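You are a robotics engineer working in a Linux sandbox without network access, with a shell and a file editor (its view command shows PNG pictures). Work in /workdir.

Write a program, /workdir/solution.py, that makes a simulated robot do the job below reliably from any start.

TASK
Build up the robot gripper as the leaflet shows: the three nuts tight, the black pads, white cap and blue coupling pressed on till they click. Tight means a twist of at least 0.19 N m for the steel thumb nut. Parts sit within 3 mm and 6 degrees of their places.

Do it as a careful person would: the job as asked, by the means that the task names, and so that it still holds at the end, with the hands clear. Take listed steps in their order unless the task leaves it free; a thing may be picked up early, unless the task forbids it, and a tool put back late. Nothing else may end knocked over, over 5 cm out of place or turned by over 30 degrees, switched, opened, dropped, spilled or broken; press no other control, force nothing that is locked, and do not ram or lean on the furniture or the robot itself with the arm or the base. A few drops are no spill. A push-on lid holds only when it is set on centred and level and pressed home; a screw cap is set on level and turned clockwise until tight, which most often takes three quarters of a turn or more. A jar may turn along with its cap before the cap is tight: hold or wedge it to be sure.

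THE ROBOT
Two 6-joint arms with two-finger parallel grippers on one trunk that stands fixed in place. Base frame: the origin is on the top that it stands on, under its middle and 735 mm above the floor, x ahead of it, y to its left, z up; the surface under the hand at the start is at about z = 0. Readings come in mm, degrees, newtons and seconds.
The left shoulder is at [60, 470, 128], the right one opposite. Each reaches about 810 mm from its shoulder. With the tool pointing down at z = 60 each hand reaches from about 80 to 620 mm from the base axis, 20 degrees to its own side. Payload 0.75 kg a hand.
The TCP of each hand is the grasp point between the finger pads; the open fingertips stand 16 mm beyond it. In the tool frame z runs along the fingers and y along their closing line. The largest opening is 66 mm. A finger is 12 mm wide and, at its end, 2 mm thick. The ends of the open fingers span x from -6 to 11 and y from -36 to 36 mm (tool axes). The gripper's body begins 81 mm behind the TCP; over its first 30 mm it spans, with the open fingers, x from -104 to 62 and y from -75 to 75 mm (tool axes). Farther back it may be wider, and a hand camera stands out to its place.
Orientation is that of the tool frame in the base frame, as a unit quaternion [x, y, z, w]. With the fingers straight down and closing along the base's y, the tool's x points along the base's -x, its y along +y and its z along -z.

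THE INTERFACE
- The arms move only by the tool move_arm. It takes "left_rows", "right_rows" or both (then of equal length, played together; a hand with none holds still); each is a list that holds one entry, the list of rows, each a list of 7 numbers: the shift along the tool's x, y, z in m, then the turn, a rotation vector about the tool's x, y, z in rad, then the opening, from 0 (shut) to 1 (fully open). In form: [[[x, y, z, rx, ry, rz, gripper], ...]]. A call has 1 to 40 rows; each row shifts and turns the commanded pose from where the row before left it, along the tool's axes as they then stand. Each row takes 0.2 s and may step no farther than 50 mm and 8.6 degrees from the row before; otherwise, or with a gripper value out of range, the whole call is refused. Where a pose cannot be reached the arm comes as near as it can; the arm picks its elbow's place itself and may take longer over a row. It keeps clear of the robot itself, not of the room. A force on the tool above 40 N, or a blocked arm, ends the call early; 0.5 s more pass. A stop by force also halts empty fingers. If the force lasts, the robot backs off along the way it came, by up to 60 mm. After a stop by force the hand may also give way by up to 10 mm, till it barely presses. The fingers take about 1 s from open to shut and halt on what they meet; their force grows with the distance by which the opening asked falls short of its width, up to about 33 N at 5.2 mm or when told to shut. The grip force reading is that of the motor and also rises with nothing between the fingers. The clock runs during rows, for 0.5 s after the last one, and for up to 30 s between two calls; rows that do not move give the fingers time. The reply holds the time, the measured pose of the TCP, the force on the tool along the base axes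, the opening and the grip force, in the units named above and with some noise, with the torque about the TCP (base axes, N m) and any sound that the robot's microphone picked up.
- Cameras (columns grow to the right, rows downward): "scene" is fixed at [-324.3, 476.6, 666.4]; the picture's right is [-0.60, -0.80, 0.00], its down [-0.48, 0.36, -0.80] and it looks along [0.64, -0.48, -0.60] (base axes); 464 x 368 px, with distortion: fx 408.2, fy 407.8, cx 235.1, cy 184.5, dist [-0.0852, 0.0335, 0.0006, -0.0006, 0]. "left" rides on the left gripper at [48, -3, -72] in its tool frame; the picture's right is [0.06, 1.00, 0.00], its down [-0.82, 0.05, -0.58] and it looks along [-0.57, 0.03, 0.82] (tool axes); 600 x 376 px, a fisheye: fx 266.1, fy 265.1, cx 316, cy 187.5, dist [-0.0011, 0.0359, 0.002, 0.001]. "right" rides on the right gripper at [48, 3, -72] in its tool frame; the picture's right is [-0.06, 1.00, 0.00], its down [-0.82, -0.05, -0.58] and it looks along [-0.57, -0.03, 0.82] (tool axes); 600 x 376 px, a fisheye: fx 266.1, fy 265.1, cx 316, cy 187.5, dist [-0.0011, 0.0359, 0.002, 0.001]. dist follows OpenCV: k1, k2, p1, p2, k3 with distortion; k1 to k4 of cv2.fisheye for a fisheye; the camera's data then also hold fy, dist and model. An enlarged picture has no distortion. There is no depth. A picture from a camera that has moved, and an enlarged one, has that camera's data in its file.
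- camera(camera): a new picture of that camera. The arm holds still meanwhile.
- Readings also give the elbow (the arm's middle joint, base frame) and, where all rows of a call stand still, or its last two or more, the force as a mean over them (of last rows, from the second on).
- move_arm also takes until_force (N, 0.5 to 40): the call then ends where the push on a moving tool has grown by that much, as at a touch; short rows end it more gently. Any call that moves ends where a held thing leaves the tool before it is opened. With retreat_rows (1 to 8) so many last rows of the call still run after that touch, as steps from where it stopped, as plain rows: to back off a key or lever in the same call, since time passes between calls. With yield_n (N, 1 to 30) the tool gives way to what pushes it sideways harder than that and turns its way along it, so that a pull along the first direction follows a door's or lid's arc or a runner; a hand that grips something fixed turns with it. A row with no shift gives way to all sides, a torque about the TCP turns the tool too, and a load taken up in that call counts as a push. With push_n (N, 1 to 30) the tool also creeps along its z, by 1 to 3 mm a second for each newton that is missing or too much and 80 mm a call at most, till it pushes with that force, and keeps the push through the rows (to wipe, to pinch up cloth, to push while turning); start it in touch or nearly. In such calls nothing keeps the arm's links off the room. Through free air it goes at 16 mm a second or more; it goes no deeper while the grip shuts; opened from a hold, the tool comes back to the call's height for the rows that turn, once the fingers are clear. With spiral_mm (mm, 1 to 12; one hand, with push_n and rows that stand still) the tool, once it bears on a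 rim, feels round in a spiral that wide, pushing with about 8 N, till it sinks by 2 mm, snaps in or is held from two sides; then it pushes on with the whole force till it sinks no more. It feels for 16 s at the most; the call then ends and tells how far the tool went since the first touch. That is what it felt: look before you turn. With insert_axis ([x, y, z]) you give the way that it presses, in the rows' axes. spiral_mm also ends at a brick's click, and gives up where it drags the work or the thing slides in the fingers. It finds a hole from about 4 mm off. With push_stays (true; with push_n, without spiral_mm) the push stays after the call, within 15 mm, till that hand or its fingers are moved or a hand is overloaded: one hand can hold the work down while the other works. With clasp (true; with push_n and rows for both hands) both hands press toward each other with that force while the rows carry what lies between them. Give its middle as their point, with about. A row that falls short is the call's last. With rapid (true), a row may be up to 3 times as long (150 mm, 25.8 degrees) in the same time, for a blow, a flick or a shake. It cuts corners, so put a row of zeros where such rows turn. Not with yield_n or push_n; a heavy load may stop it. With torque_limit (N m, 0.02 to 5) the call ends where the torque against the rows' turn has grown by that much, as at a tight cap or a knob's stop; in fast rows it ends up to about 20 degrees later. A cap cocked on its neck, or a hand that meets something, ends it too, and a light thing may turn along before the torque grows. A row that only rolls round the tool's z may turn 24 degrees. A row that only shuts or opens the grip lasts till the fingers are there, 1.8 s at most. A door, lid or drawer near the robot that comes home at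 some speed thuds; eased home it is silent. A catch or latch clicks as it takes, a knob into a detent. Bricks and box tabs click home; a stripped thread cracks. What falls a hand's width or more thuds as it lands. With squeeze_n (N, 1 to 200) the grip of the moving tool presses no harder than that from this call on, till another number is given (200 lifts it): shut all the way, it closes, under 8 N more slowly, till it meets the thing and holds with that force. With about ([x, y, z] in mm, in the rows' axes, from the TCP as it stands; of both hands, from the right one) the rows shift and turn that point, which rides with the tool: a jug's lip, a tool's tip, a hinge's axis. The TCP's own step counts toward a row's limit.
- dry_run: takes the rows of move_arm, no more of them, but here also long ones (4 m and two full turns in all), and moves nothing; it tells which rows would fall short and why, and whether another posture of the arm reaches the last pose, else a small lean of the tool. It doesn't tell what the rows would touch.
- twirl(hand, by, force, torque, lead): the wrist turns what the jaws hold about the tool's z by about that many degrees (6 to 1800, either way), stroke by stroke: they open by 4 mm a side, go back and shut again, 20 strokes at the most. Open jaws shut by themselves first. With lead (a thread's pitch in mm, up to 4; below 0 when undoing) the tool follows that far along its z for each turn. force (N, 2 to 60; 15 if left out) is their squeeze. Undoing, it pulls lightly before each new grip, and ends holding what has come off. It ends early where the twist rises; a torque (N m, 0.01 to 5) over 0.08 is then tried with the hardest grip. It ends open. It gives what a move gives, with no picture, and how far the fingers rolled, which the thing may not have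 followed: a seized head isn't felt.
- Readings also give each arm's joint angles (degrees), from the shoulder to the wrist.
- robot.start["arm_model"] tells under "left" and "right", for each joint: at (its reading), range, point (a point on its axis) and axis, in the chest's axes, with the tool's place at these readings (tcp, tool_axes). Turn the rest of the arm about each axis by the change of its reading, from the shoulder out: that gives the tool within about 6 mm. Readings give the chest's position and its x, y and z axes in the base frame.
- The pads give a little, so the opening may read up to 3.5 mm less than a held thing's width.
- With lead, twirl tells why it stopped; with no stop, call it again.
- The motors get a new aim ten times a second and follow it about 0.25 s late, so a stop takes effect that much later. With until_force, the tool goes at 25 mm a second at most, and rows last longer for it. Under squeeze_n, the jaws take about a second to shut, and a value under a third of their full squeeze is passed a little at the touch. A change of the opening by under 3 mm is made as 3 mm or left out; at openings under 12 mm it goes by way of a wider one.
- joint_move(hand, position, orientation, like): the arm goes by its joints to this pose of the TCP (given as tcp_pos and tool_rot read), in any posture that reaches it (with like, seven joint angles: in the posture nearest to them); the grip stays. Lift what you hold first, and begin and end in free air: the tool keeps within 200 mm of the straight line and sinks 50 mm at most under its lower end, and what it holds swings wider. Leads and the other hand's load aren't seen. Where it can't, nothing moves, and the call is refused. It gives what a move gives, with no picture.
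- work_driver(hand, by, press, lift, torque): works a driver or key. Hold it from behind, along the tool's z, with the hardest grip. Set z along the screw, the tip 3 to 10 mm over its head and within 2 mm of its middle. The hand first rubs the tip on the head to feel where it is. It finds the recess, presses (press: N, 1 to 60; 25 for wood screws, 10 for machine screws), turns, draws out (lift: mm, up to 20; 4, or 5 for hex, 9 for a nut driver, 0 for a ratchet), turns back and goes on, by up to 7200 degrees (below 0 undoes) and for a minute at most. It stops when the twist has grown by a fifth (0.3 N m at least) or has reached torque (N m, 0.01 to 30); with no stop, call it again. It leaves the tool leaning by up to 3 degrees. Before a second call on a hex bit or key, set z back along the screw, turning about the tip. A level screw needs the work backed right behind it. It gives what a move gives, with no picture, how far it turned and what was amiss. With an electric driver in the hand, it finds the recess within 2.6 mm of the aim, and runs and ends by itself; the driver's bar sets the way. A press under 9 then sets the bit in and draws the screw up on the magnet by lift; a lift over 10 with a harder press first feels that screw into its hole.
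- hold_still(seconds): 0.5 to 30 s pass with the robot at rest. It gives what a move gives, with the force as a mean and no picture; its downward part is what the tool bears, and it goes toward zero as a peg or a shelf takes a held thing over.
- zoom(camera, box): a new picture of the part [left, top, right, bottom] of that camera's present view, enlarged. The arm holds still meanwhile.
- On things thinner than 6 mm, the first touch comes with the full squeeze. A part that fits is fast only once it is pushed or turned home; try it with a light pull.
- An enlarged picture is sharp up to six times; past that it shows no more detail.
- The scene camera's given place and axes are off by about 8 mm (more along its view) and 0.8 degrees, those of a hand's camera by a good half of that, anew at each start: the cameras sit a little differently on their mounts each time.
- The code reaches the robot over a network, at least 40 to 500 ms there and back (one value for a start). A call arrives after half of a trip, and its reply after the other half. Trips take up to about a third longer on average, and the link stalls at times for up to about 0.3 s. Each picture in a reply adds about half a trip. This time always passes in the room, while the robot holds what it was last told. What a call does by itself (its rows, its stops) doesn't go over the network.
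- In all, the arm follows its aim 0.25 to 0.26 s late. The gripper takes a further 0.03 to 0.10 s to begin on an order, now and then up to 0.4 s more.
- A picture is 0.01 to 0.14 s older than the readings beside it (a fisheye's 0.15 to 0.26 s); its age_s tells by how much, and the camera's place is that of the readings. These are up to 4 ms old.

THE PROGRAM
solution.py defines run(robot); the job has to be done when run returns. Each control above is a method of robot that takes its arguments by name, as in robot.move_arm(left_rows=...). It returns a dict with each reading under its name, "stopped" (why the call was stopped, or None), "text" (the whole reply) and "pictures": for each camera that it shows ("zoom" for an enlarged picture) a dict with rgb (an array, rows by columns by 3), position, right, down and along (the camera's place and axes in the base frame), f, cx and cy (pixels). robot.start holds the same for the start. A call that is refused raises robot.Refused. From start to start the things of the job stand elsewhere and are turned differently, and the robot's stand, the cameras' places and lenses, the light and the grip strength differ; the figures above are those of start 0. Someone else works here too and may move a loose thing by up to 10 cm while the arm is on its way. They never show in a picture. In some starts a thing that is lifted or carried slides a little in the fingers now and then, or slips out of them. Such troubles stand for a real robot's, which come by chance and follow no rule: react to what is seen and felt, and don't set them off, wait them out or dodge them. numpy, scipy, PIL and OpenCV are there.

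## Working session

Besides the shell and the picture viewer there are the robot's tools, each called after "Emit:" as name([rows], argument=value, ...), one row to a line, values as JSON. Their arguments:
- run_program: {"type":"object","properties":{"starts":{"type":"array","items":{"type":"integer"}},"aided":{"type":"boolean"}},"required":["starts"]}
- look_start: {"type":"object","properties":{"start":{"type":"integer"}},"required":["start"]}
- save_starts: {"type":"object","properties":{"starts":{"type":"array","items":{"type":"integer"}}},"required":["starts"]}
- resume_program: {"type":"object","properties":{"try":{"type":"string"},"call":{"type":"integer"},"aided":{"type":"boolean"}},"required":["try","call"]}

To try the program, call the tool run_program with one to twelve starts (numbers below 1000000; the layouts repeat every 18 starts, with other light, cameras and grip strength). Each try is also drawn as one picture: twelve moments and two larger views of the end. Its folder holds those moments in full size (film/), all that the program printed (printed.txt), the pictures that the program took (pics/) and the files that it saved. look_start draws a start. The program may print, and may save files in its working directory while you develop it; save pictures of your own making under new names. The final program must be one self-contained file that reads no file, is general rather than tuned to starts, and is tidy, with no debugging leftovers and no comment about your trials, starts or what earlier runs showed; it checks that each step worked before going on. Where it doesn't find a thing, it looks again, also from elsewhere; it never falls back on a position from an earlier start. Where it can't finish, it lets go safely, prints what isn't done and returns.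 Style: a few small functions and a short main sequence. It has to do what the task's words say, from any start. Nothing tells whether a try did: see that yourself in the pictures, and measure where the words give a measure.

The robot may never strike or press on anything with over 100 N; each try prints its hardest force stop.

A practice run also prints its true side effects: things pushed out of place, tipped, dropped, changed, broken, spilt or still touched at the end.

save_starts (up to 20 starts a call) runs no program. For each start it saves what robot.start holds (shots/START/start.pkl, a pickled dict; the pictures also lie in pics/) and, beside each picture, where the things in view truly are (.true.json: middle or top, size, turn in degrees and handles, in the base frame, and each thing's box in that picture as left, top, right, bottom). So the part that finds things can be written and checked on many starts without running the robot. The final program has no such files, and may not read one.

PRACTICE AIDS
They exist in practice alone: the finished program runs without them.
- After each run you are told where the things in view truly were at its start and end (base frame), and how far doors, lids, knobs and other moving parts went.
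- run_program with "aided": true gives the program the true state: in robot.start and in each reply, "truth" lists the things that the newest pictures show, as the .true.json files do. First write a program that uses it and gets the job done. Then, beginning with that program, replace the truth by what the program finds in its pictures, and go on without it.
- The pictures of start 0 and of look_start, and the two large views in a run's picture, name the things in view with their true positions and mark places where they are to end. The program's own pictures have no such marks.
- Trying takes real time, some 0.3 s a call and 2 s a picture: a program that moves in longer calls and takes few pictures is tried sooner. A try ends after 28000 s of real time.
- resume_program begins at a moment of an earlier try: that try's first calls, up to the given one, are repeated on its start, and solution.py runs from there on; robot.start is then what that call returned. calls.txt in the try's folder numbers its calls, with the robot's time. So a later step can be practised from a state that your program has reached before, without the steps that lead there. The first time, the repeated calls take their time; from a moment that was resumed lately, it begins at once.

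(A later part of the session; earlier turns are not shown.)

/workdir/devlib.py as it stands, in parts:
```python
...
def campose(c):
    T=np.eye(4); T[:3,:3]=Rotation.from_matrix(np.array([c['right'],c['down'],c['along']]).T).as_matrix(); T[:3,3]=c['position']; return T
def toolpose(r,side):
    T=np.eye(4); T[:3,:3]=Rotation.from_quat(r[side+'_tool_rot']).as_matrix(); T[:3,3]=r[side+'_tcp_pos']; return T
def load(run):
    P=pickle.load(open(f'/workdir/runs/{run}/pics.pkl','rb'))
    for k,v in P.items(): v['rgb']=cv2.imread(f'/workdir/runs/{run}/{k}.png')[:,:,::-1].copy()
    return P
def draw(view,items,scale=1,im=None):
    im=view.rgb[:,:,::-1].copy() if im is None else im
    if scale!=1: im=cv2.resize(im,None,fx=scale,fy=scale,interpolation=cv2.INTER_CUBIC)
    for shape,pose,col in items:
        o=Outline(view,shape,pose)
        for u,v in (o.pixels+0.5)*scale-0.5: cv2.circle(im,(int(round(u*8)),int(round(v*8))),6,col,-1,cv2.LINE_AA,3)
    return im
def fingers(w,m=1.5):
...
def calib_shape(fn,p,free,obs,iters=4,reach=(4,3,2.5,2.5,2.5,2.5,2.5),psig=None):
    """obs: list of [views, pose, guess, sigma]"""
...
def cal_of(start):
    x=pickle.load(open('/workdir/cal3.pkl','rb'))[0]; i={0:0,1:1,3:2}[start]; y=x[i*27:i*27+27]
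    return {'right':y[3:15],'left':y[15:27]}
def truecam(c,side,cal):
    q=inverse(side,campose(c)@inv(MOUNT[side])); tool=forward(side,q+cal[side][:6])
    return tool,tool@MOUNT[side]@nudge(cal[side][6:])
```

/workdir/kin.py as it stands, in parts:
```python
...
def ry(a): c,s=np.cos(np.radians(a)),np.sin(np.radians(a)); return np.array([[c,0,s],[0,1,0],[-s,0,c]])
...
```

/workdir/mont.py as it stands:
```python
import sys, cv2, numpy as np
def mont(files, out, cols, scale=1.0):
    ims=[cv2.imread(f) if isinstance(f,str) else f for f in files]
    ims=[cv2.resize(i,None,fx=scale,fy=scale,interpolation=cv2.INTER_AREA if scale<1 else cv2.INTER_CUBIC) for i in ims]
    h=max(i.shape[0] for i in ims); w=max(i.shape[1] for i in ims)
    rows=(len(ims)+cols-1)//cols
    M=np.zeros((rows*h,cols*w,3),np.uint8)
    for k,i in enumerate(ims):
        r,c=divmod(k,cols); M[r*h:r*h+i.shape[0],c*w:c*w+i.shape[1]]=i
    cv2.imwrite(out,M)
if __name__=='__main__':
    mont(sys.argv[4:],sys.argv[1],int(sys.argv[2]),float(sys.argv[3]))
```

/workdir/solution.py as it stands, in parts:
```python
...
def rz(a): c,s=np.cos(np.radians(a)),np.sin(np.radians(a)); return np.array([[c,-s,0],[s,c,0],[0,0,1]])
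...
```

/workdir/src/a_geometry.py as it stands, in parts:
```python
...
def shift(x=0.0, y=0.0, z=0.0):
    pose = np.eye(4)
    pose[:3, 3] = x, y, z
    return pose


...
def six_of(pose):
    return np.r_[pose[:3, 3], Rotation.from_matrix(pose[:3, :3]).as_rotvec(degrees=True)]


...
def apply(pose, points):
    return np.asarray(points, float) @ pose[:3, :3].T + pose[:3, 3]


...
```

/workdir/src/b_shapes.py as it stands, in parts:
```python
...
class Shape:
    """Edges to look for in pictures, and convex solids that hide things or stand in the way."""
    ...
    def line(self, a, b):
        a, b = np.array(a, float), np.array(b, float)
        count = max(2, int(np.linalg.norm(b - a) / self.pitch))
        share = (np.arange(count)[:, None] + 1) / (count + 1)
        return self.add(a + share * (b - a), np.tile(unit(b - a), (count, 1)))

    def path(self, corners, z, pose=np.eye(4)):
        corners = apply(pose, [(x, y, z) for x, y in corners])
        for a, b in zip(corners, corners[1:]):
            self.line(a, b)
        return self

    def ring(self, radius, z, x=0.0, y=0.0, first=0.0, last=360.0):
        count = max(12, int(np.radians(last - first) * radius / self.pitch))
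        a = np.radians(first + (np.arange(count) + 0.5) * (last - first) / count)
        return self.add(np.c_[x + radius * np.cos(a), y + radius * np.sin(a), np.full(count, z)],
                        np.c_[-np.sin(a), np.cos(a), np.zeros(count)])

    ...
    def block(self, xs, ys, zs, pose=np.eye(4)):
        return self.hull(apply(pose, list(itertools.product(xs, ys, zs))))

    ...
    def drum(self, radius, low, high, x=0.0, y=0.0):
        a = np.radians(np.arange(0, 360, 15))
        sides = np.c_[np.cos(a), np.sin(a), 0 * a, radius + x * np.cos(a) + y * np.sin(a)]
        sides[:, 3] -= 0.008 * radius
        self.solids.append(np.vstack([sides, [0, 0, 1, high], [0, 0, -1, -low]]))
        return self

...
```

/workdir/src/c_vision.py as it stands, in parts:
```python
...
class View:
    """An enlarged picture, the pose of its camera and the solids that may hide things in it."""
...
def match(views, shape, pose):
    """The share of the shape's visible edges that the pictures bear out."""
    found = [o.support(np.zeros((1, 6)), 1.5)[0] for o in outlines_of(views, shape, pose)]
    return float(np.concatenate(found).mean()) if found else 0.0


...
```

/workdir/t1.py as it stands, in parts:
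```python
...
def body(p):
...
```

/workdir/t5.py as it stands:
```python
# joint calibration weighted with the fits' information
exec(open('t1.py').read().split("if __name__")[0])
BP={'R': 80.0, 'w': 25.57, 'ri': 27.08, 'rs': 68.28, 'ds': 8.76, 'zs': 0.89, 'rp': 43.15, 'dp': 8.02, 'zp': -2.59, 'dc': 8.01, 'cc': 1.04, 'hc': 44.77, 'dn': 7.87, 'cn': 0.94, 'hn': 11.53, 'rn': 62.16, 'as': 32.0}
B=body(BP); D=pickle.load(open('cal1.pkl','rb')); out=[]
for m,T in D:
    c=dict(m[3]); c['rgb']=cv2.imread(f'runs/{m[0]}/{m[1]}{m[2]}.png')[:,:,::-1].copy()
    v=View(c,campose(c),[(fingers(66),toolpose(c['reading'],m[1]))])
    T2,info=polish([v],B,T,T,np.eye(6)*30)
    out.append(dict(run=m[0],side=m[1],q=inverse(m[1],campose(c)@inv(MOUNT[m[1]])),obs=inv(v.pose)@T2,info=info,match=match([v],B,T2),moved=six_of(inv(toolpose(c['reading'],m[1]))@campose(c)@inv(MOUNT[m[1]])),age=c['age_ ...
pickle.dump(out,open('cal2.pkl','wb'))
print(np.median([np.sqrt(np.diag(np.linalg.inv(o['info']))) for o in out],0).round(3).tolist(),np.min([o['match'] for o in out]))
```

View /workdir/v/a.png

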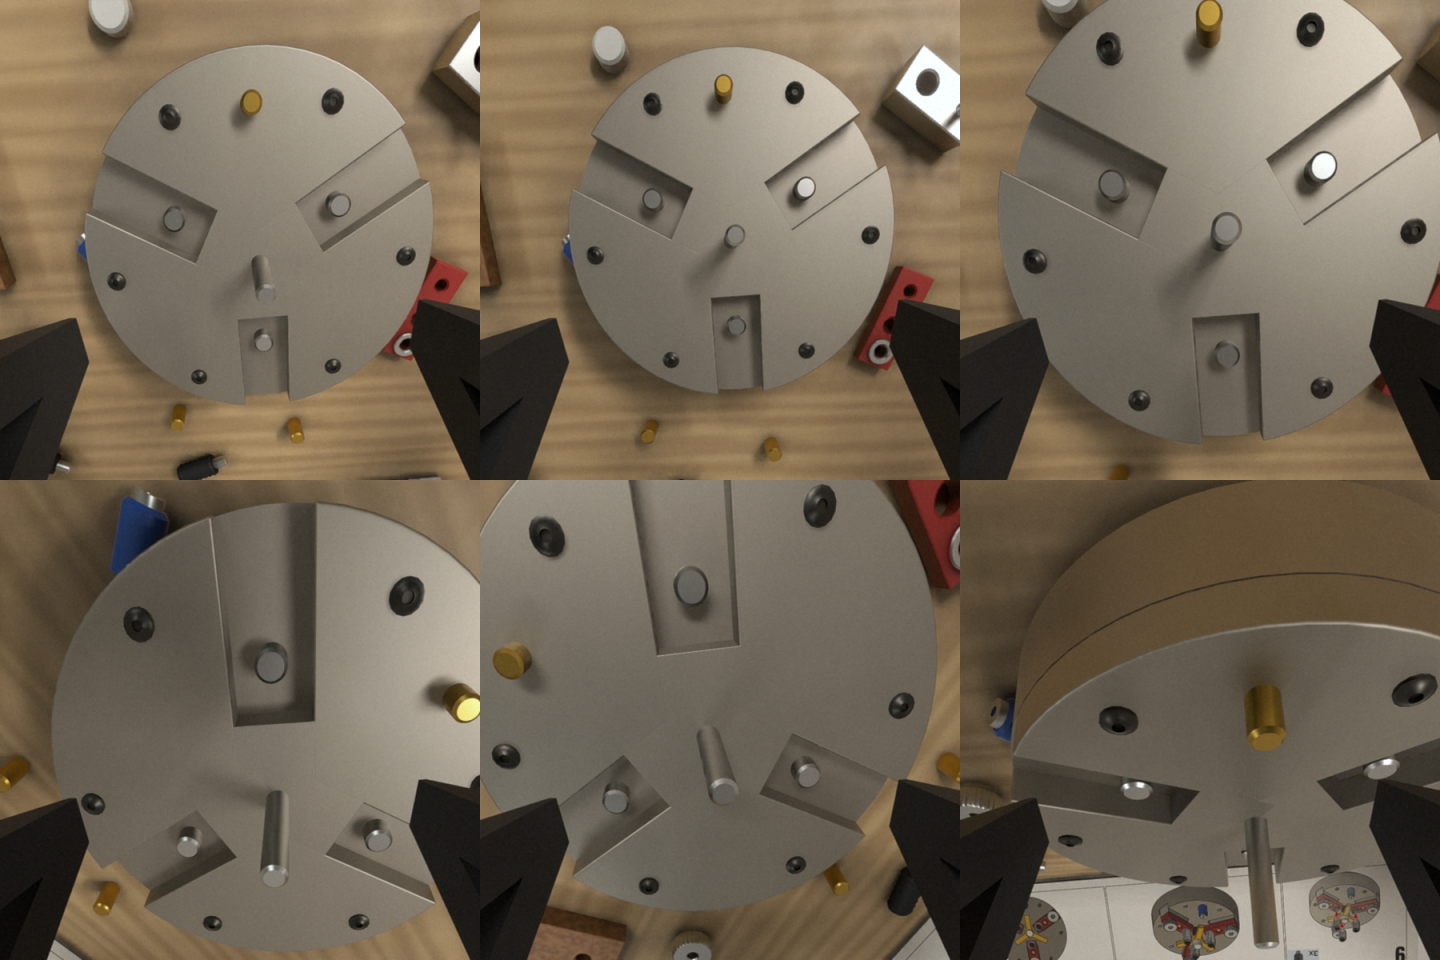

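View /workdir/v/b.png

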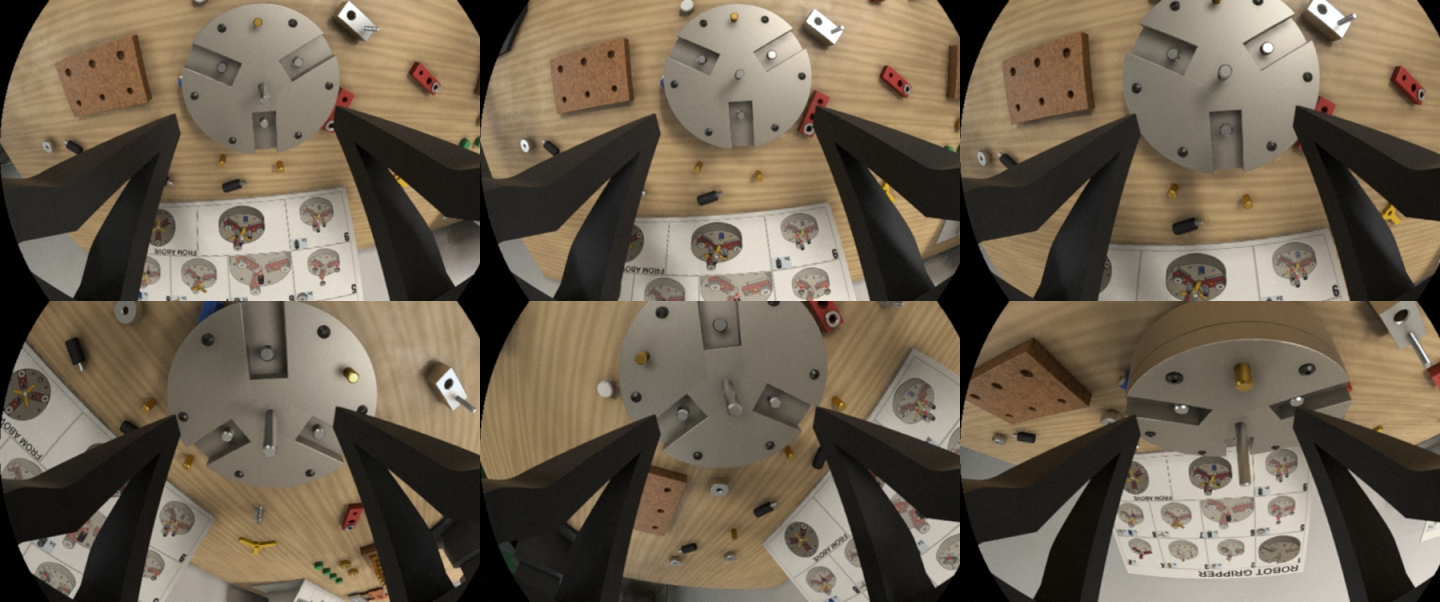

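```bash
cd /workdir && python3 mont.py v/a.png 3 0.85 runs/002_start1/z{0,1,2,3,4,5}.png; python3 mont.py v/b.png 4 0.6 runs/005_start0/{f0,f3,f6,f10,g0_3,g0_10,g90_3,g90_10}.png; ls runs/003_start0/pics
```

```text
000_left.json
000_left.png
000_right.json
000_right.png
000_scene.json
000_scene.png
061_left.json
061_left.png
062_zoom.json
062_zoom.png
```

View /workdir/v/a.png

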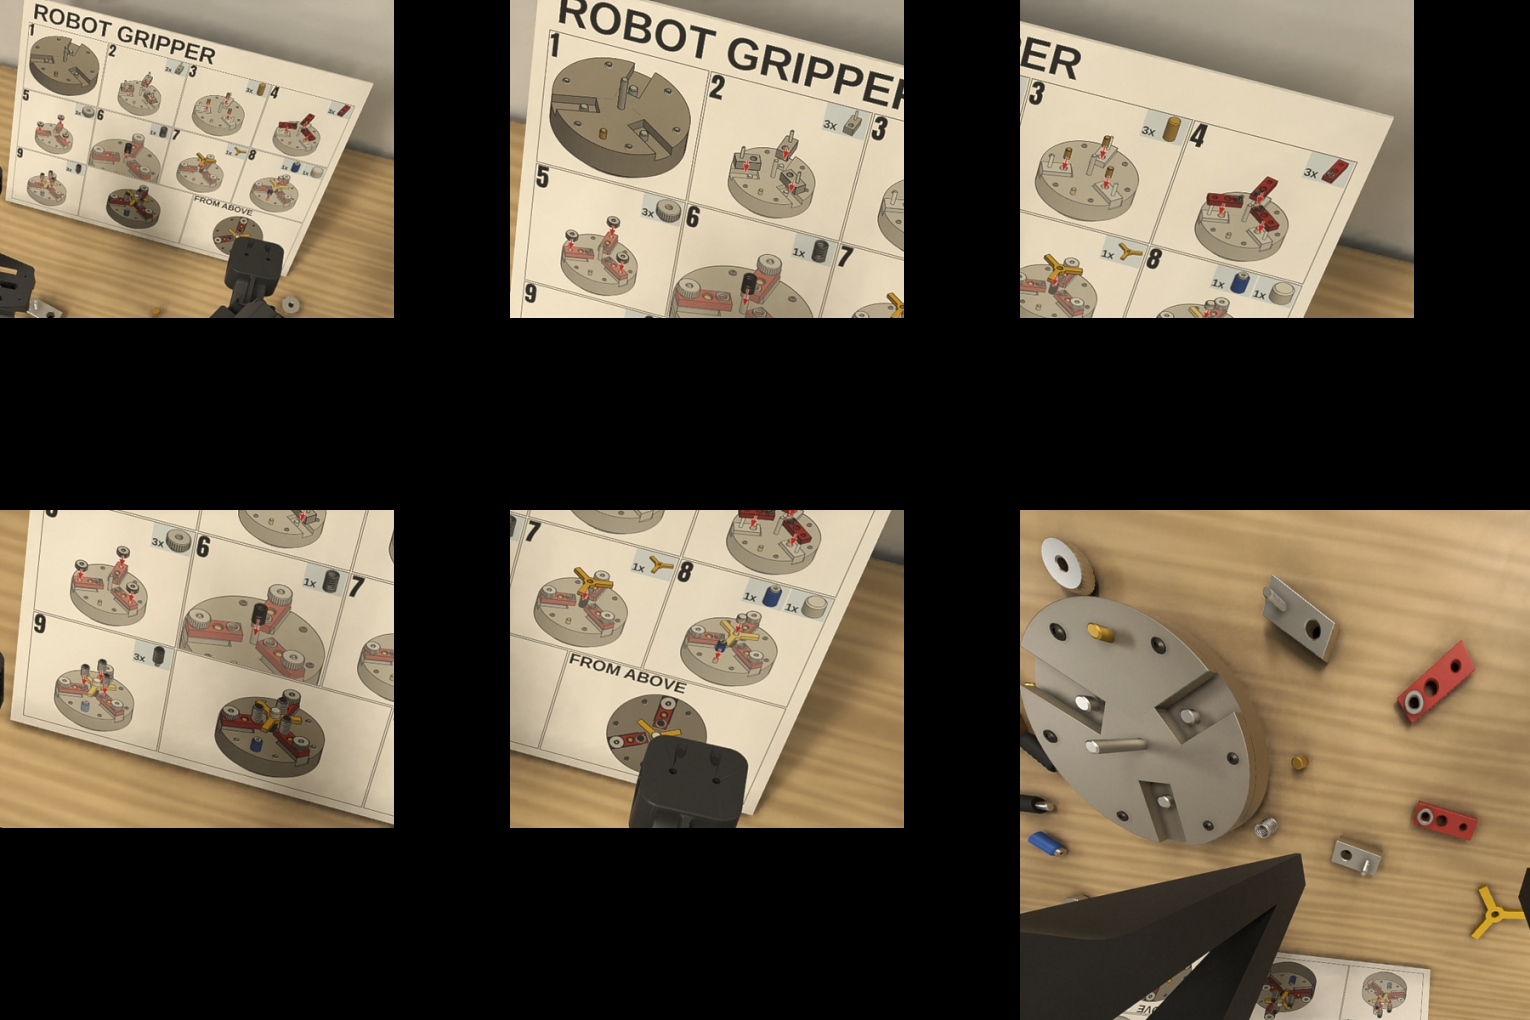

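View /workdir/v/b.png

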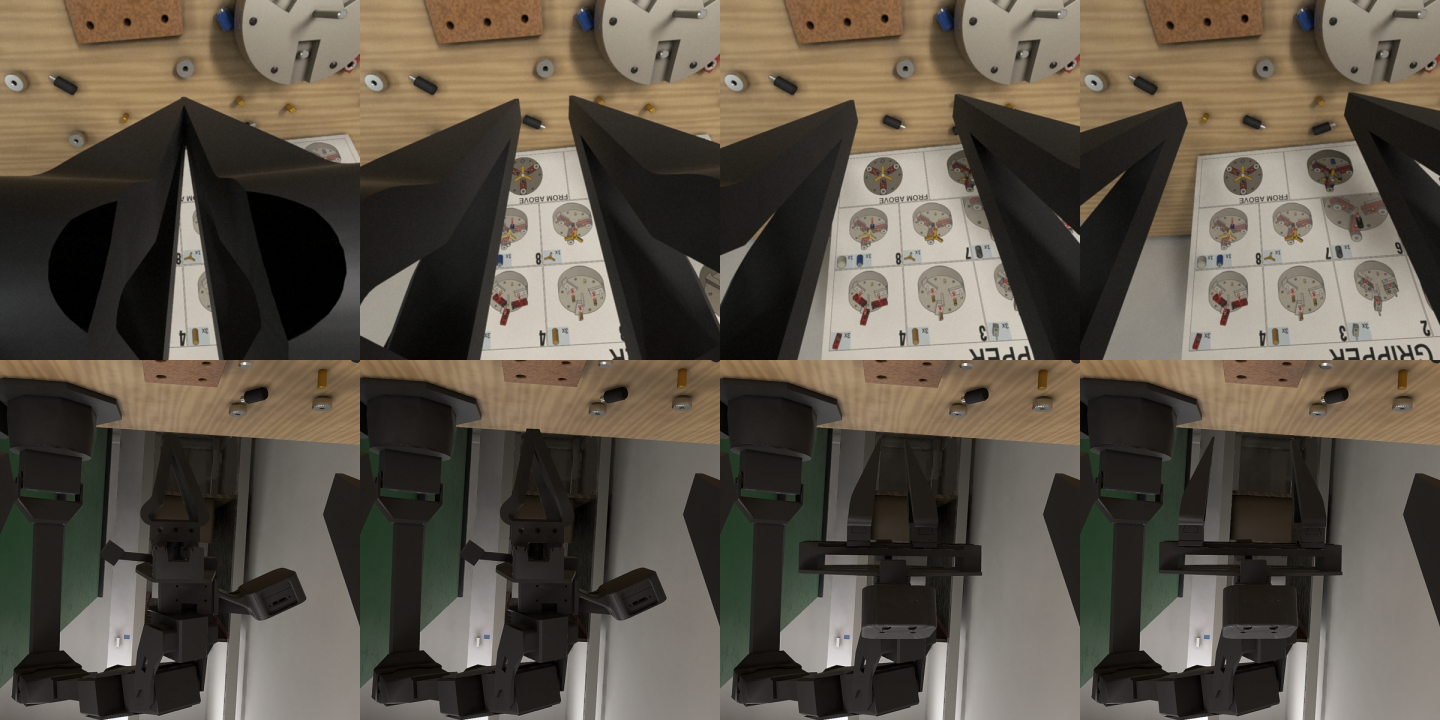

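```bash
cd /workdir && cat > t8.py <<'E'
exec(open('devlib.py').read())
P=load('006_start0'); cal=cal_of(0)
def V(name,side):
    out=[]
    for k in (0,1):
        c=P[f'{name}{k}']; tool,cam=truecam(c,side,cal); out.append(View(c,cam,[(fingers(66),tool)]))
    return out
def jaw(p):
    s=Shape(1.0).box((-p['l']/2,p['l']/2),(-p['w']/2,p['w']/2),(0,p['h']))
    s.ring(p['dh']/2,p['h'],p['xh']).ring(p['dh2']/2,p['h']-p['ch'],p['xh']).ring(p['dt']/2,p['H'],p['xs']).rod(p['ds']/2,p['h'],p['H']-1,p['xs'])
    return s
def finger(p):
    s=Shape(1.0).box((-p['l']/2,p['l']/2),(-p['w']/2,p['w']/2),(0,p['h']))
    s.ring(p['d1']/2,p['h'],p['x1']).ring(p['d2']/2,p['h'],p['x2']).ring(p['do']/2,p['H'],p['x3']).ring(p['di']/2,p['H'],p['x3']).drum(7.5,11,14,p['x3'])
    return s
def star(p):
    s=Shape(1.0); w=p['w']/2; r0=np.sqrt(p['r']**2-w*w); a=np.degrees(np.arcsin(w/p['r']))
    for k in range(3):
        s.path([(r0,w),(p['R'],w),(p['R'],-w),(r0,-w)],p['h'],rz(120*k)).path([(r0,w),(p['R'],w),(p['R'],-w),(r0,-w)],0,rz(120*k)).block((0,p['R']),(-w,w),(0,p['h']),rz(120*k)).ring(p['r'],p['h'],first=120*k+a,last=120*k+120-a)
    return s.ring(p['d']/2,p['h']).ring(p['d2']/2,p['h']-p['c']).drum(p['r'],0,p['h'])
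def dowel(p):
    return Shape(0.6).ring(p['d']/2-p['c'],p['h']).ring(p['d']/2,p['h']-p['c']).rod(p['d']/2,1,p['h']-p['c']).ring(p['d']/2,1)
def nut(p):
    return Shape(0.8).ring(p['d']/2,p['h']).ring(p['di']/2,p['h']).ring(p['d2']/2,p['h']-p['c']).rod(p['D']/2,1,p['h']-1)
def spring(p):
    return Shape(0.6).ring(p['d']/2,p['h']).ring(p['di']/2,p['h']).rod(p['d']/2,1,p['h']-1)
def pad(p):
    return Shape(0.7).ring(p['ds']/2-p['c'],0).rod(p['ds']/2,1,p['l']).ring(p['d']/2,p['l']).rod(p['d']/2,p['l'],p['L']-2).ring(p['dt']/2,p['L'])
def coup(p):
    return Shape(0.7).ring(p['d']/2,0.5).rod(p['d']/2,1,p['l']-1).ring(p['d']/2,p['l']-1).rod(p['dc']/2,p['l'],p['L']).ring(p['dc']/2,p['L']).ring(p['dh']/2,p['L'])
up=[4,4,.5,.3,.3,8]
J=[('jaw','left',jaw,dict(l=48,w=24,h=19,H=48,dh=12,dh2=10,ch=1,xh=-9.5,dt=6,ds=7.5,xs=13.5),shift(220,97,0)@rz(54),up),
('finger','left',finger,dict(l=62,w=22,h=12,H=15,d1=10,x1=20,d2=12,x2=-4,do=16,di=10,x3=-21),shift(338,81,0)@rz(155),up),
('star','left',star,dict(w=9,r=10,R=42,h=8,d=10,d2=8,c=1),shift(482,225,0)@rz(20)@shift(-8),up),
('spring','left',spring,dict(d=15,di=12,h=26),shift(406,132,0),up),
('dowel','right',dowel,dict(d=10,c=1,h=21),shift(414,-269,0),up),
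('nut','right',nut,dict(d=24,di=8,h=15,d2=6,c=1,D=26),shift(448,-361,0),up)]
if __name__=='__main__':
    print(open('runs/006_start0/solution.py').read()[-1500:])
E
python3 t8.py
```

```text
0
def aim(side,c,R,dist,off=20):
    cam=R@np.array([48,3 if side=='right' else -3,-72.])
    d=R@np.array([-np.sin(np.radians(off)),0,np.cos(np.radians(off))])
    return np.array(c)-d*dist-cam
def boxat(arm,c,half):
    p,R=arm.pose(); s=arm.side; st=arm.robot.start
    R0=Rot.from_quat(st[s+'_tool_rot']).as_matrix(); cam=dict(st['pictures'][s])
    for k in ('right','down','along'): cam[k]=R@R0.T@cam[k]
    cam['position']=p+R@R0.T@(cam['position']-st[s+'_tcp_pos'])
    u,v=project(cam,np.array(c,float))[0]
    u=int(np.clip(u,half,600-half)); v=int(np.clip(v,half,376-half))
    return [u-half,v-half,u+half,v+half]
def run(robot):
    a=Arm(robot,'right'); b=Arm(robot,'left')
    L=[('jaw',(123,291,20),85),('finger',(289,229,8),85),('star',(482,225,4),95),('spring',(406,132,13),50)]
    Rr=[('dowel',(414,-269,10),50),('nut',(342,-416,8),50),('pad',(351,-350,8),60),('cap',(185,-70,8),70),('coup',(262,-115,8),70),('cork',(240,-235,10),140)]
    for arm,lst in ((b,L),(a,Rr)):
        for n,c,half in lst:
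            for k,(yaw,pitch) in enumerate([(0,12),(-60 if arm is b else 60,-25)]):
                R=down(yaw,pitch); p=aim(arm.side,c,R,165 if n not in('cork','coup','cap') else 200)
                if not reach(arm.side,p,R): print('no',n,k); continue
                arm.go(p+[0,0,0],R,still=1)
                keep(f'{n}{k}',robot.zoom(camera=arm.side,box=boxat(arm,c,half)),arm)
            arm.go([p[0],p[1],150])
        arm.go([250,300 if arm is b else -300,200],down())
```

```bash
cd /workdir && cat >> t8.py <<'E'
E
python3 - <<'E'
import re
s=open('/workdir/t8.py').read()
s=s[:s.index("if __name__")]
s=s.replace("shift(220,97,0)@rz(54)","shift(123,291,0)@rz(121)").replace("shift(338,81,0)@rz(155)","shift(289,229,0)@rz(-119)").replace("shift(448,-361,0)","shift(342,-416,0)")
s=s.replace("shift(342,-416,0),up)]","shift(342,-416,0),up),\n('pad','right',pad,dict(ds=8,c=1,l=12,d=17,L=39,dt=13),shift(351,-350,8.5)@rz(-129)@ry(90)@shift(0,0,-19.5),None),\n('coup','right',coup,dict(d=16,l=24,dc=12,L=29,dh=4),shift(258,-116,8)@rz(200)@ry(90)@shift(0,0,-14),None)]")
s+='''
if __name__=='__main__':
    ims=[]
    for name,side,fn,p,G,sig in J:
        vs=V(name,side); S=fn(p); best=None
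        c=np.linalg.inv(np.eye(4)); mid=shift(0,0,0 if sig else 15)
        for yaw in range(0,360,30):
            G2=shift(*apply(G,mid[:3,3]))@rz(yaw)@shift(*-apply(G,mid[:3,3]))@G
            T,m,_=fit(vs,S,G2,[4,4,.7,.3,.3,10],np.eye(4))
            if best is None or m>best[1]: best=T,m
            if name in('spring','dowel','nut'): break
        T=best[0]; print(name,six_of(T),best[1])
        ims+=[draw(v,[(S,T,(0,255,0))]) for v in vs]
    mont(ims,'v/a.png',4,0.62)
'''
open('/workdir/t8.py','w').write(s)
E
python3 t8.py
```

```text
jaw [123.29 291.14  -1.1   -0.14   0.02 121.01] 0.6716563701629639
finger [ 289.23  229.7     1.78   -0.27    0.52 -119.07] 0.7340337634086609
star [480.17 232.93   1.5   -0.02  -0.09 170.43] 0.7176651954650879
spring [407.15 133.55  -1.41  -0.05   0.02   0.01] 0.7177000641822815
dowel [ 416.86 -266.49    2.28   -0.09   -0.09   -0.01] 0.6346549987792969
nut [ 345.25 -413.29    1.89   -0.09   -0.1     0.01] 0.49677956104278564
pad [ 341.11 -362.05    7.24  -39.13   83.73   39.12] 0.5383402705192566
coup [ 277.01 -101.59    8.5  -106.35   35.06  106.33] 0.2961277663707733
```

View /workdir/v/a.png

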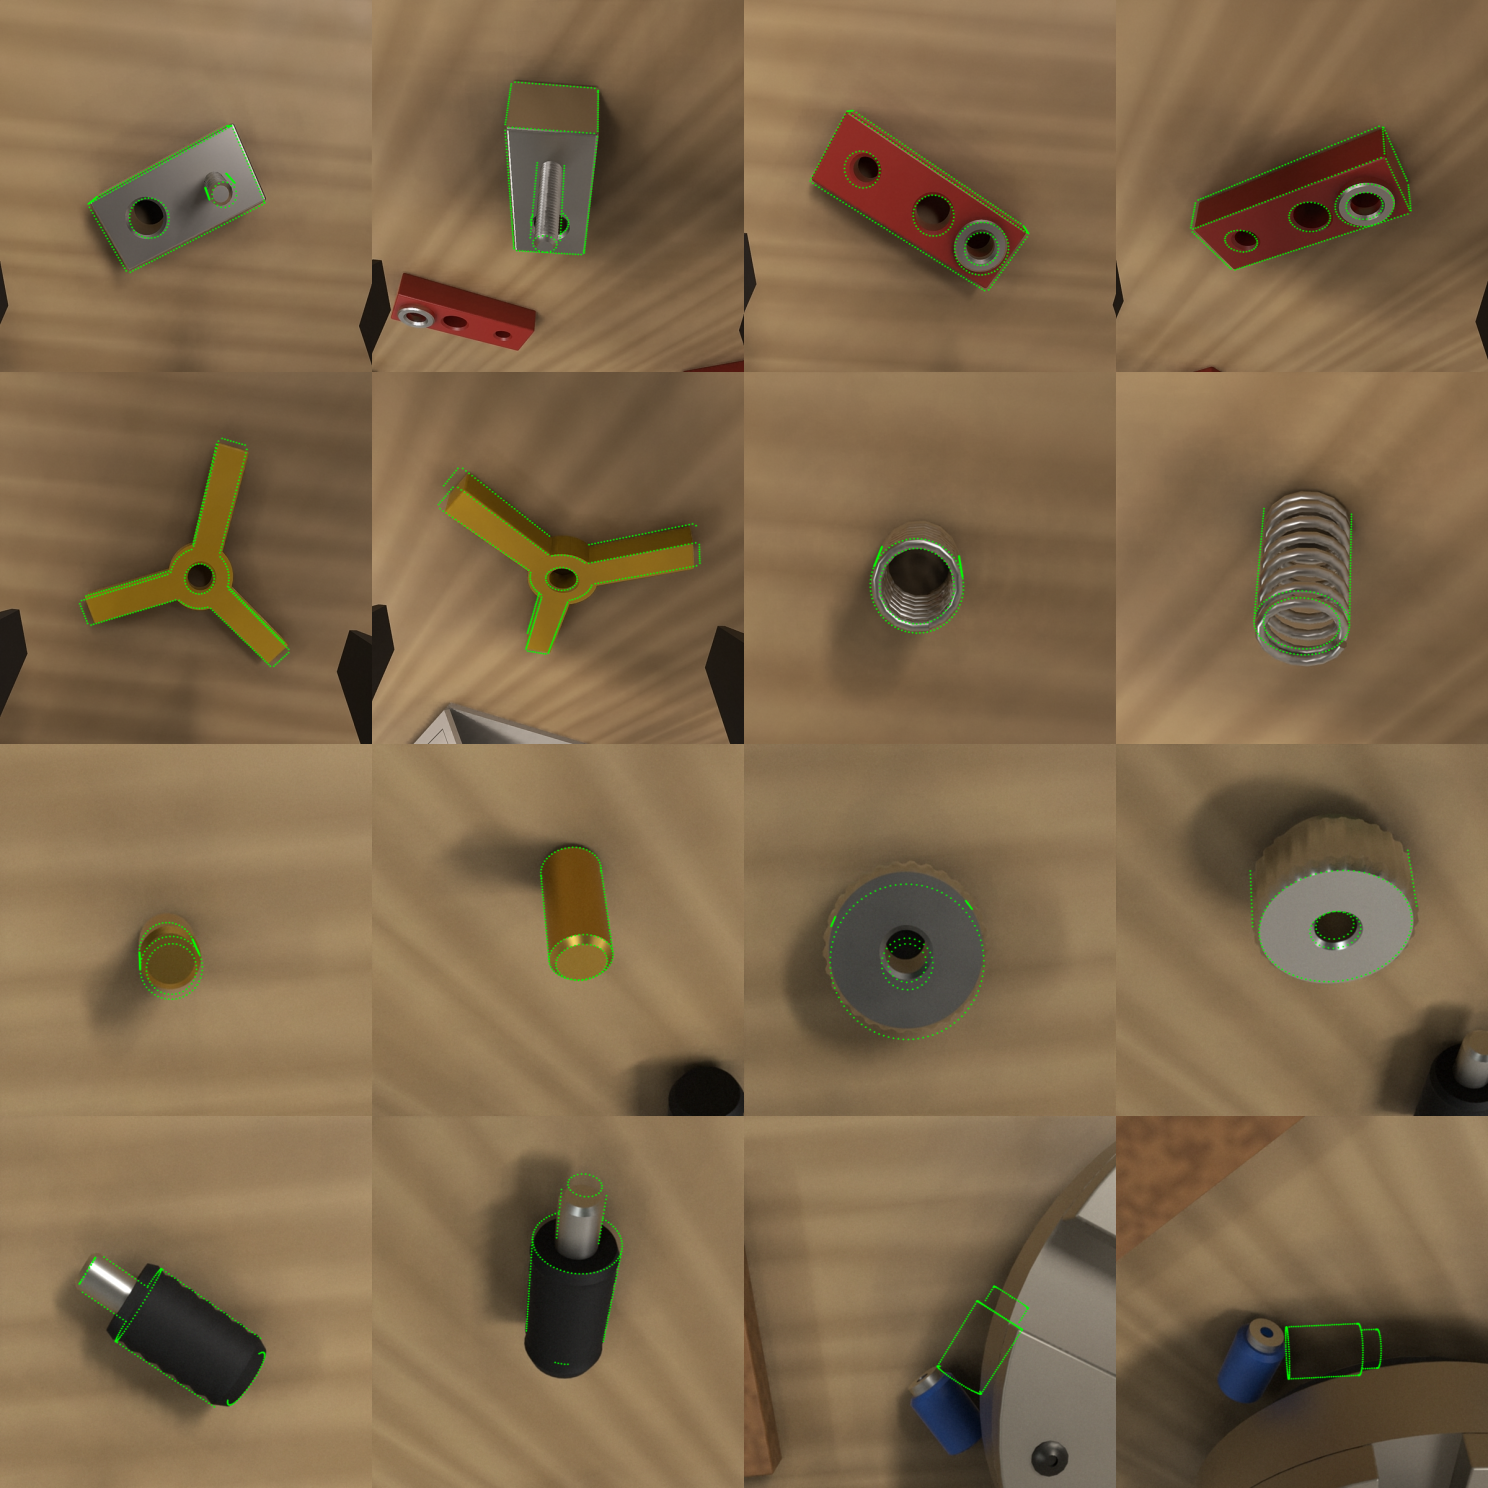

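```bash
cd /workdir && cat > t9.py <<'E'
exec(open('t8.py').read().split("if __name__")[0])
J={j[0]:list(j) for j in J}
J['jaw'][3].update(ds=6,dt=4.5,h=20); J['finger'][3].update(d1=8.5,x1=19); J['star'][3].update(R=42,r=11,w=10)
J['pad'][3].update(l=10,ds=8); J['coup'][4]=shift(262,-118,8)@rz(200)@ry(90)@shift(0,0,-14)
FIX={'jaw':'l','finger':'l','star':'R','spring':'d','dowel':'d','nut':'h','pad':'L','coup':'d'}
ims=[]
for name,side,fn,p,G,sig in J.values():
    vs=V(name,side); S=fn(p); obs=[]
    for v in vs:
        best=None; mid=shift(0,0,0 if sig else 15)
        for yaw in range(0,360,30):
            G2=shift(*apply(G,mid[:3,3]))@rz(yaw)@shift(*-apply(G,mid[:3,3]))@G
            T,m,_=fit([v],S,G2,[6,6,1.5,.3,.3,10],np.eye(4))
            if best is None or m>best[1]: best=T,m
            if name in('spring','dowel','nut'): break
        obs.append([[v],best[0],best[0],[5,5,5,.3,.3,10] if sig else [5,5,5,5,.3,1]])
    p=calib_shape(fn,p,[k for k in p if k!=FIX[name]],obs,iters=7,reach=(6,5,4,3,2.5,2.5,2.5))
    print(name,[six_of(o[1]) for o in obs])
    ims+=[draw(o[0][0],[(fn(p),o[1],(0,255,0))],2)[300:1000,250:950] for o in obs]
mont(ims,'v/a.png',4,0.55)
E
python3 t9.py
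```

```text
rms 0.31092334750326356 {'l': 48.0, 'w': 23.77, 'h': 19.8, 'H': 48.09, 'dh': 11.55, 'dh2': 10.0, 'ch': 1.0, 'xh': -10.19, 'dt': 5.07, 'ds': 5.63, 'xs': 13.0}
jaw [array([123.2 , 291.32,  -4.4 ,  -0.42,  -0.62, 121.16]), array([123.67, 291.19,  -1.92,   0.47,  -0.49, 120.88])]
rms 0.2960008206170064 {'l': 62.0, 'w': 21.98, 'h': 11.13, 'H': 14.02, 'd1': 9.03, 'x1': 19.09, 'd2': 12.49, 'x2': -3.87, 'do': 16.05, 'di': 10.24, 'x3': -20.99}
finger [array([ 289.02,  229.43,    0.66,   -0.13,   -0.71, -119.16]), array([ 290.48,  228.81,    1.14,   -0.17,   -0.43, -119.34])]
rms 0.4040321347845729 {'w': 10.0, 'r': 11.25, 'R': 42.0, 'h': 7.87, 'd': 10.91, 'd2': 8.0, 'c': 1.0}
star [array([479.84, 233.26,   0.46,  -0.07,   0.07, 170.29]), array([483.28, 228.55,  -2.8 ,  -1.15,  -0.77, -70.15])]
rms 0.5160880980118497 {'d': 15.0, 'di': 12.15, 'h': 25.82}
spring [array([407.39, 133.41,  -3.95,  -0.28,   0.52,   0.02]), array([409.27, 130.1 ,  -2.83,  -0.11,   0.02,   0.01])]
rms 0.313741610184311 {'d': 10.0, 'c': 1.0, 'h': 21.22}
dowel [array([ 415.35, -266.43,    1.38,    0.21,   -0.16,   -0.01]), array([ 416.99, -266.34,    2.08,    0.26,   -0.46,    0.  ])]
rms 0.21653743002840248 {'d': 23.95, 'di': 8.31, 'h': 15.0, 'd2': 6.65, 'c': 0.85, 'D': 25.94}
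nut [array([ 343.44, -413.14,    2.09,    0.25,   -0.1 ,   -0.02]), array([ 344.61, -414.39,    3.43,    0.09,   -0.53,   -0.02])]
rms 0.4761817997763287 {'ds': 7.95, 'c': 1.18, 'l': 9.96, 'd': 16.32, 'L': 39.0, 'dt': 13.16}
pad [array([ 340.23, -362.55,   10.68,  -39.17,   82.78,   39.73]), array([ 341.77, -363.23,   13.3 ,  -39.31,   83.7 ,   39.27])]
rms 0.31256495377528304 {'d': 16.0, 'l': 23.42, 'dc': 10.95, 'L': 27.74, 'dh': 3.95}
coup [array([ 295.48,  -99.65,   11.16,  109.2 ,   30.98, -109.49]), array([ 298.39,  -99.72,   10.59,  109.09,   31.41, -109.09])]
```

View /workdir/v/a.png

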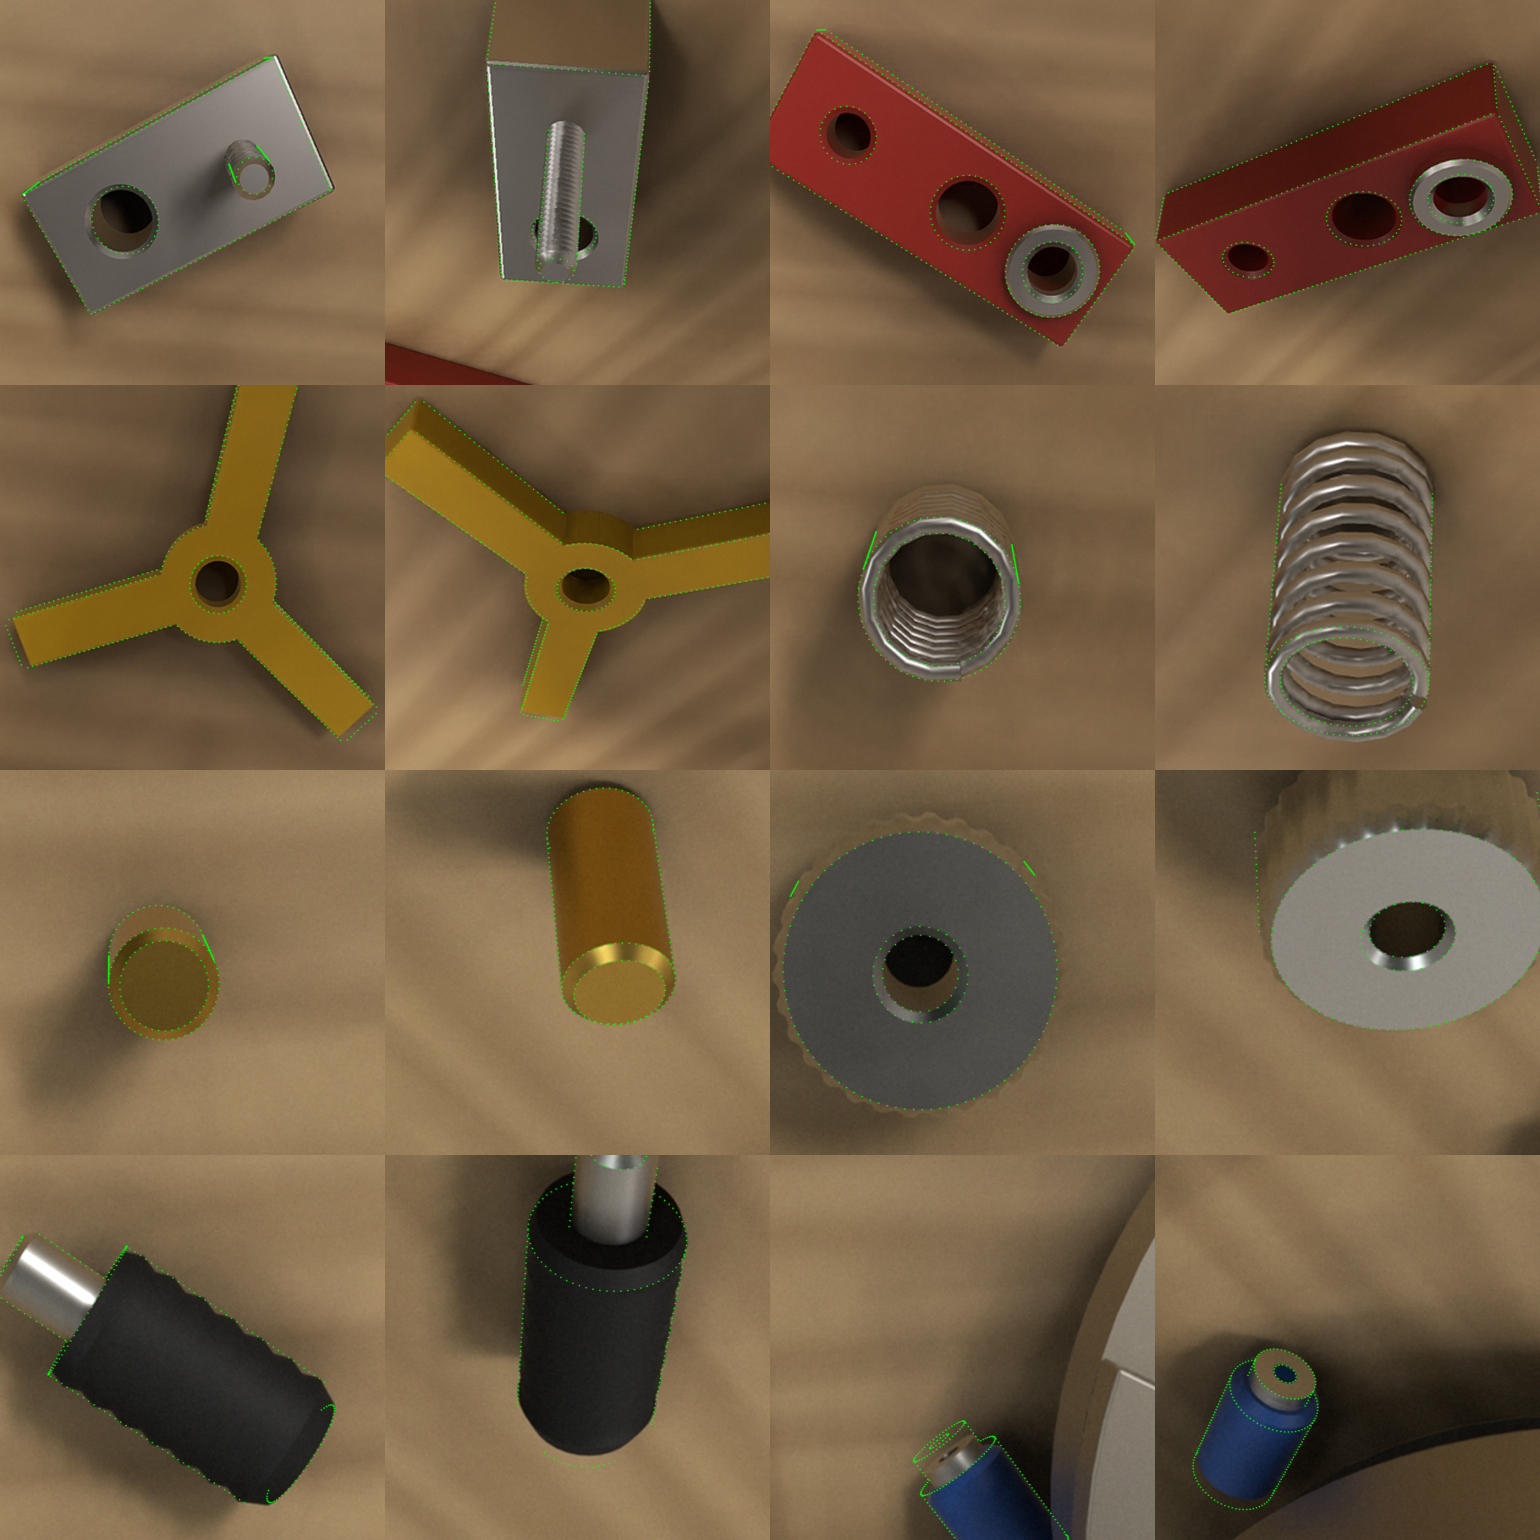

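```bash
cd /workdir && cat > t10.py <<'E'
exec(open('t5.py').read().split("B=body(BP)")[0])
def body2(p):
    s=body(p); R,w,ri=p['R'],p['w']/2,p['ri']; ro=np.sqrt(R*R-w*w)
    for k in range(3):
        M=rz(120*k); s.path([(ro,w),(ri,w),(ri,-w),(ro,-w)],-p['D'],M).ring(R,-p['D'],first=120*k-8,last=120*k+8)
        x,y,_=apply(M,[p['rp'],0,0]); s.rod(p['dpp']/2,-p['D'],-3.7,x,y)
        s.block((0,80),(12.8,40),(-20,0),M).block((0,80),(-40,-12.8),(-20,0),M).block((0,27),(-14,14),(-20,0),M)
    return s
BP.update(D=12,dpp=10)
D=pickle.load(open('cal1.pkl','rb')); obs=[]
for m,T in D[::3]:
    c=dict(m[3]); c['rgb']=cv2.imread(f'runs/{m[0]}/{m[1]}{m[2]}.png')[:,:,::-1].copy()
    v=View(c,campose(c),[(fingers(66),toolpose(c['reading'],m[1]))]); obs.append([[v],T,T,[9]*6])
for d in (10,11,12,13,14):
    S=body2(dict(BP,D=d)); print(d,np.mean([match(o[0],S,o[1]) for o in obs]))
p=calib_shape(body2,BP,['D','dpp'],obs,iters=4)
mont([draw(o[0][0],[(body2(p),o[1],(0,255,0))]) for o in obs[1:7]],'v/a.png',3,0.8)
E
python3 t10.py
cat > t11.py <<'E'
exec(open('devlib.py').read())
def tip(p):
    s=Shape(1.0); L=25
    a=np.array([p['x1'],p['a'],p['z']]); b=np.array([p['x0'],p['a'],p['z']]); c=a+[0,p['t'],0]
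    s.line(a,b).line(b,b+np.array([-0.33,p['b'],-1])*L).line(c,c+np.array([0.33,p['c'],-1])*L).line(a,c)
    return s
def pair(p,w=None):
    t=tip(p); s=Shape()
    for sg in (1,-1): s.add((t.points+[0,w/2,0])*[1,sg,1],t.tangents*[1,sg,1])
    return s.block([100,101],[0,1],[0,1])
p=dict(x1=9.4,x0=-2.6,a=0,z=16,t=2,b=0.04,c=0.2)
P=load('008_start0'); cal=cal_of(0); ims=[]
for n in ['right100','right60','right30','right15','left60','left15']:
    side=n.rstrip('0123456789'); tool,cam=truecam(P[n],side,cal); v=View(P[n],inv(tool)@cam); w=P[n]['reading'][side+'_grip_width']
    v.rgb=(255*(v.rgb/255.)**0.5).astype(np.uint8)
    ims.append(draw(v,[(pair(p,w),np.eye(4),(0,255,0))])); print(w,v.f)
mont(ims,'v/b.png',3,0.8)
E
python3 t11.py
```

```text
10 0.8272250672945609
11 0.8343953089072154
12 0.8335843143554834
13 0.827346397133974
14 0.8137552291154861
rms 0.4478087410234532 {'R': 80.0, 'w': 25.57, 'ri': 27.08, 'rs': 68.28, 'ds': 8.76, 'zs': 0.89, 'rp': 43.15, 'dp': 8.02, 'zp': -2.59, 'dc': 8.01, 'cc': 1.04, 'hc': 44.77, 'dn': 7.87, 'cn': 0.94, 'hn': 11.53, 'rn': 62.16, 'as': 32.0, 'D': 11.4, 'dpp': 10.09}
66.0 554.3
39.9 554.3
20.1 554.3
9.9 554.3
39.9 554.3
9.9 554.3
```

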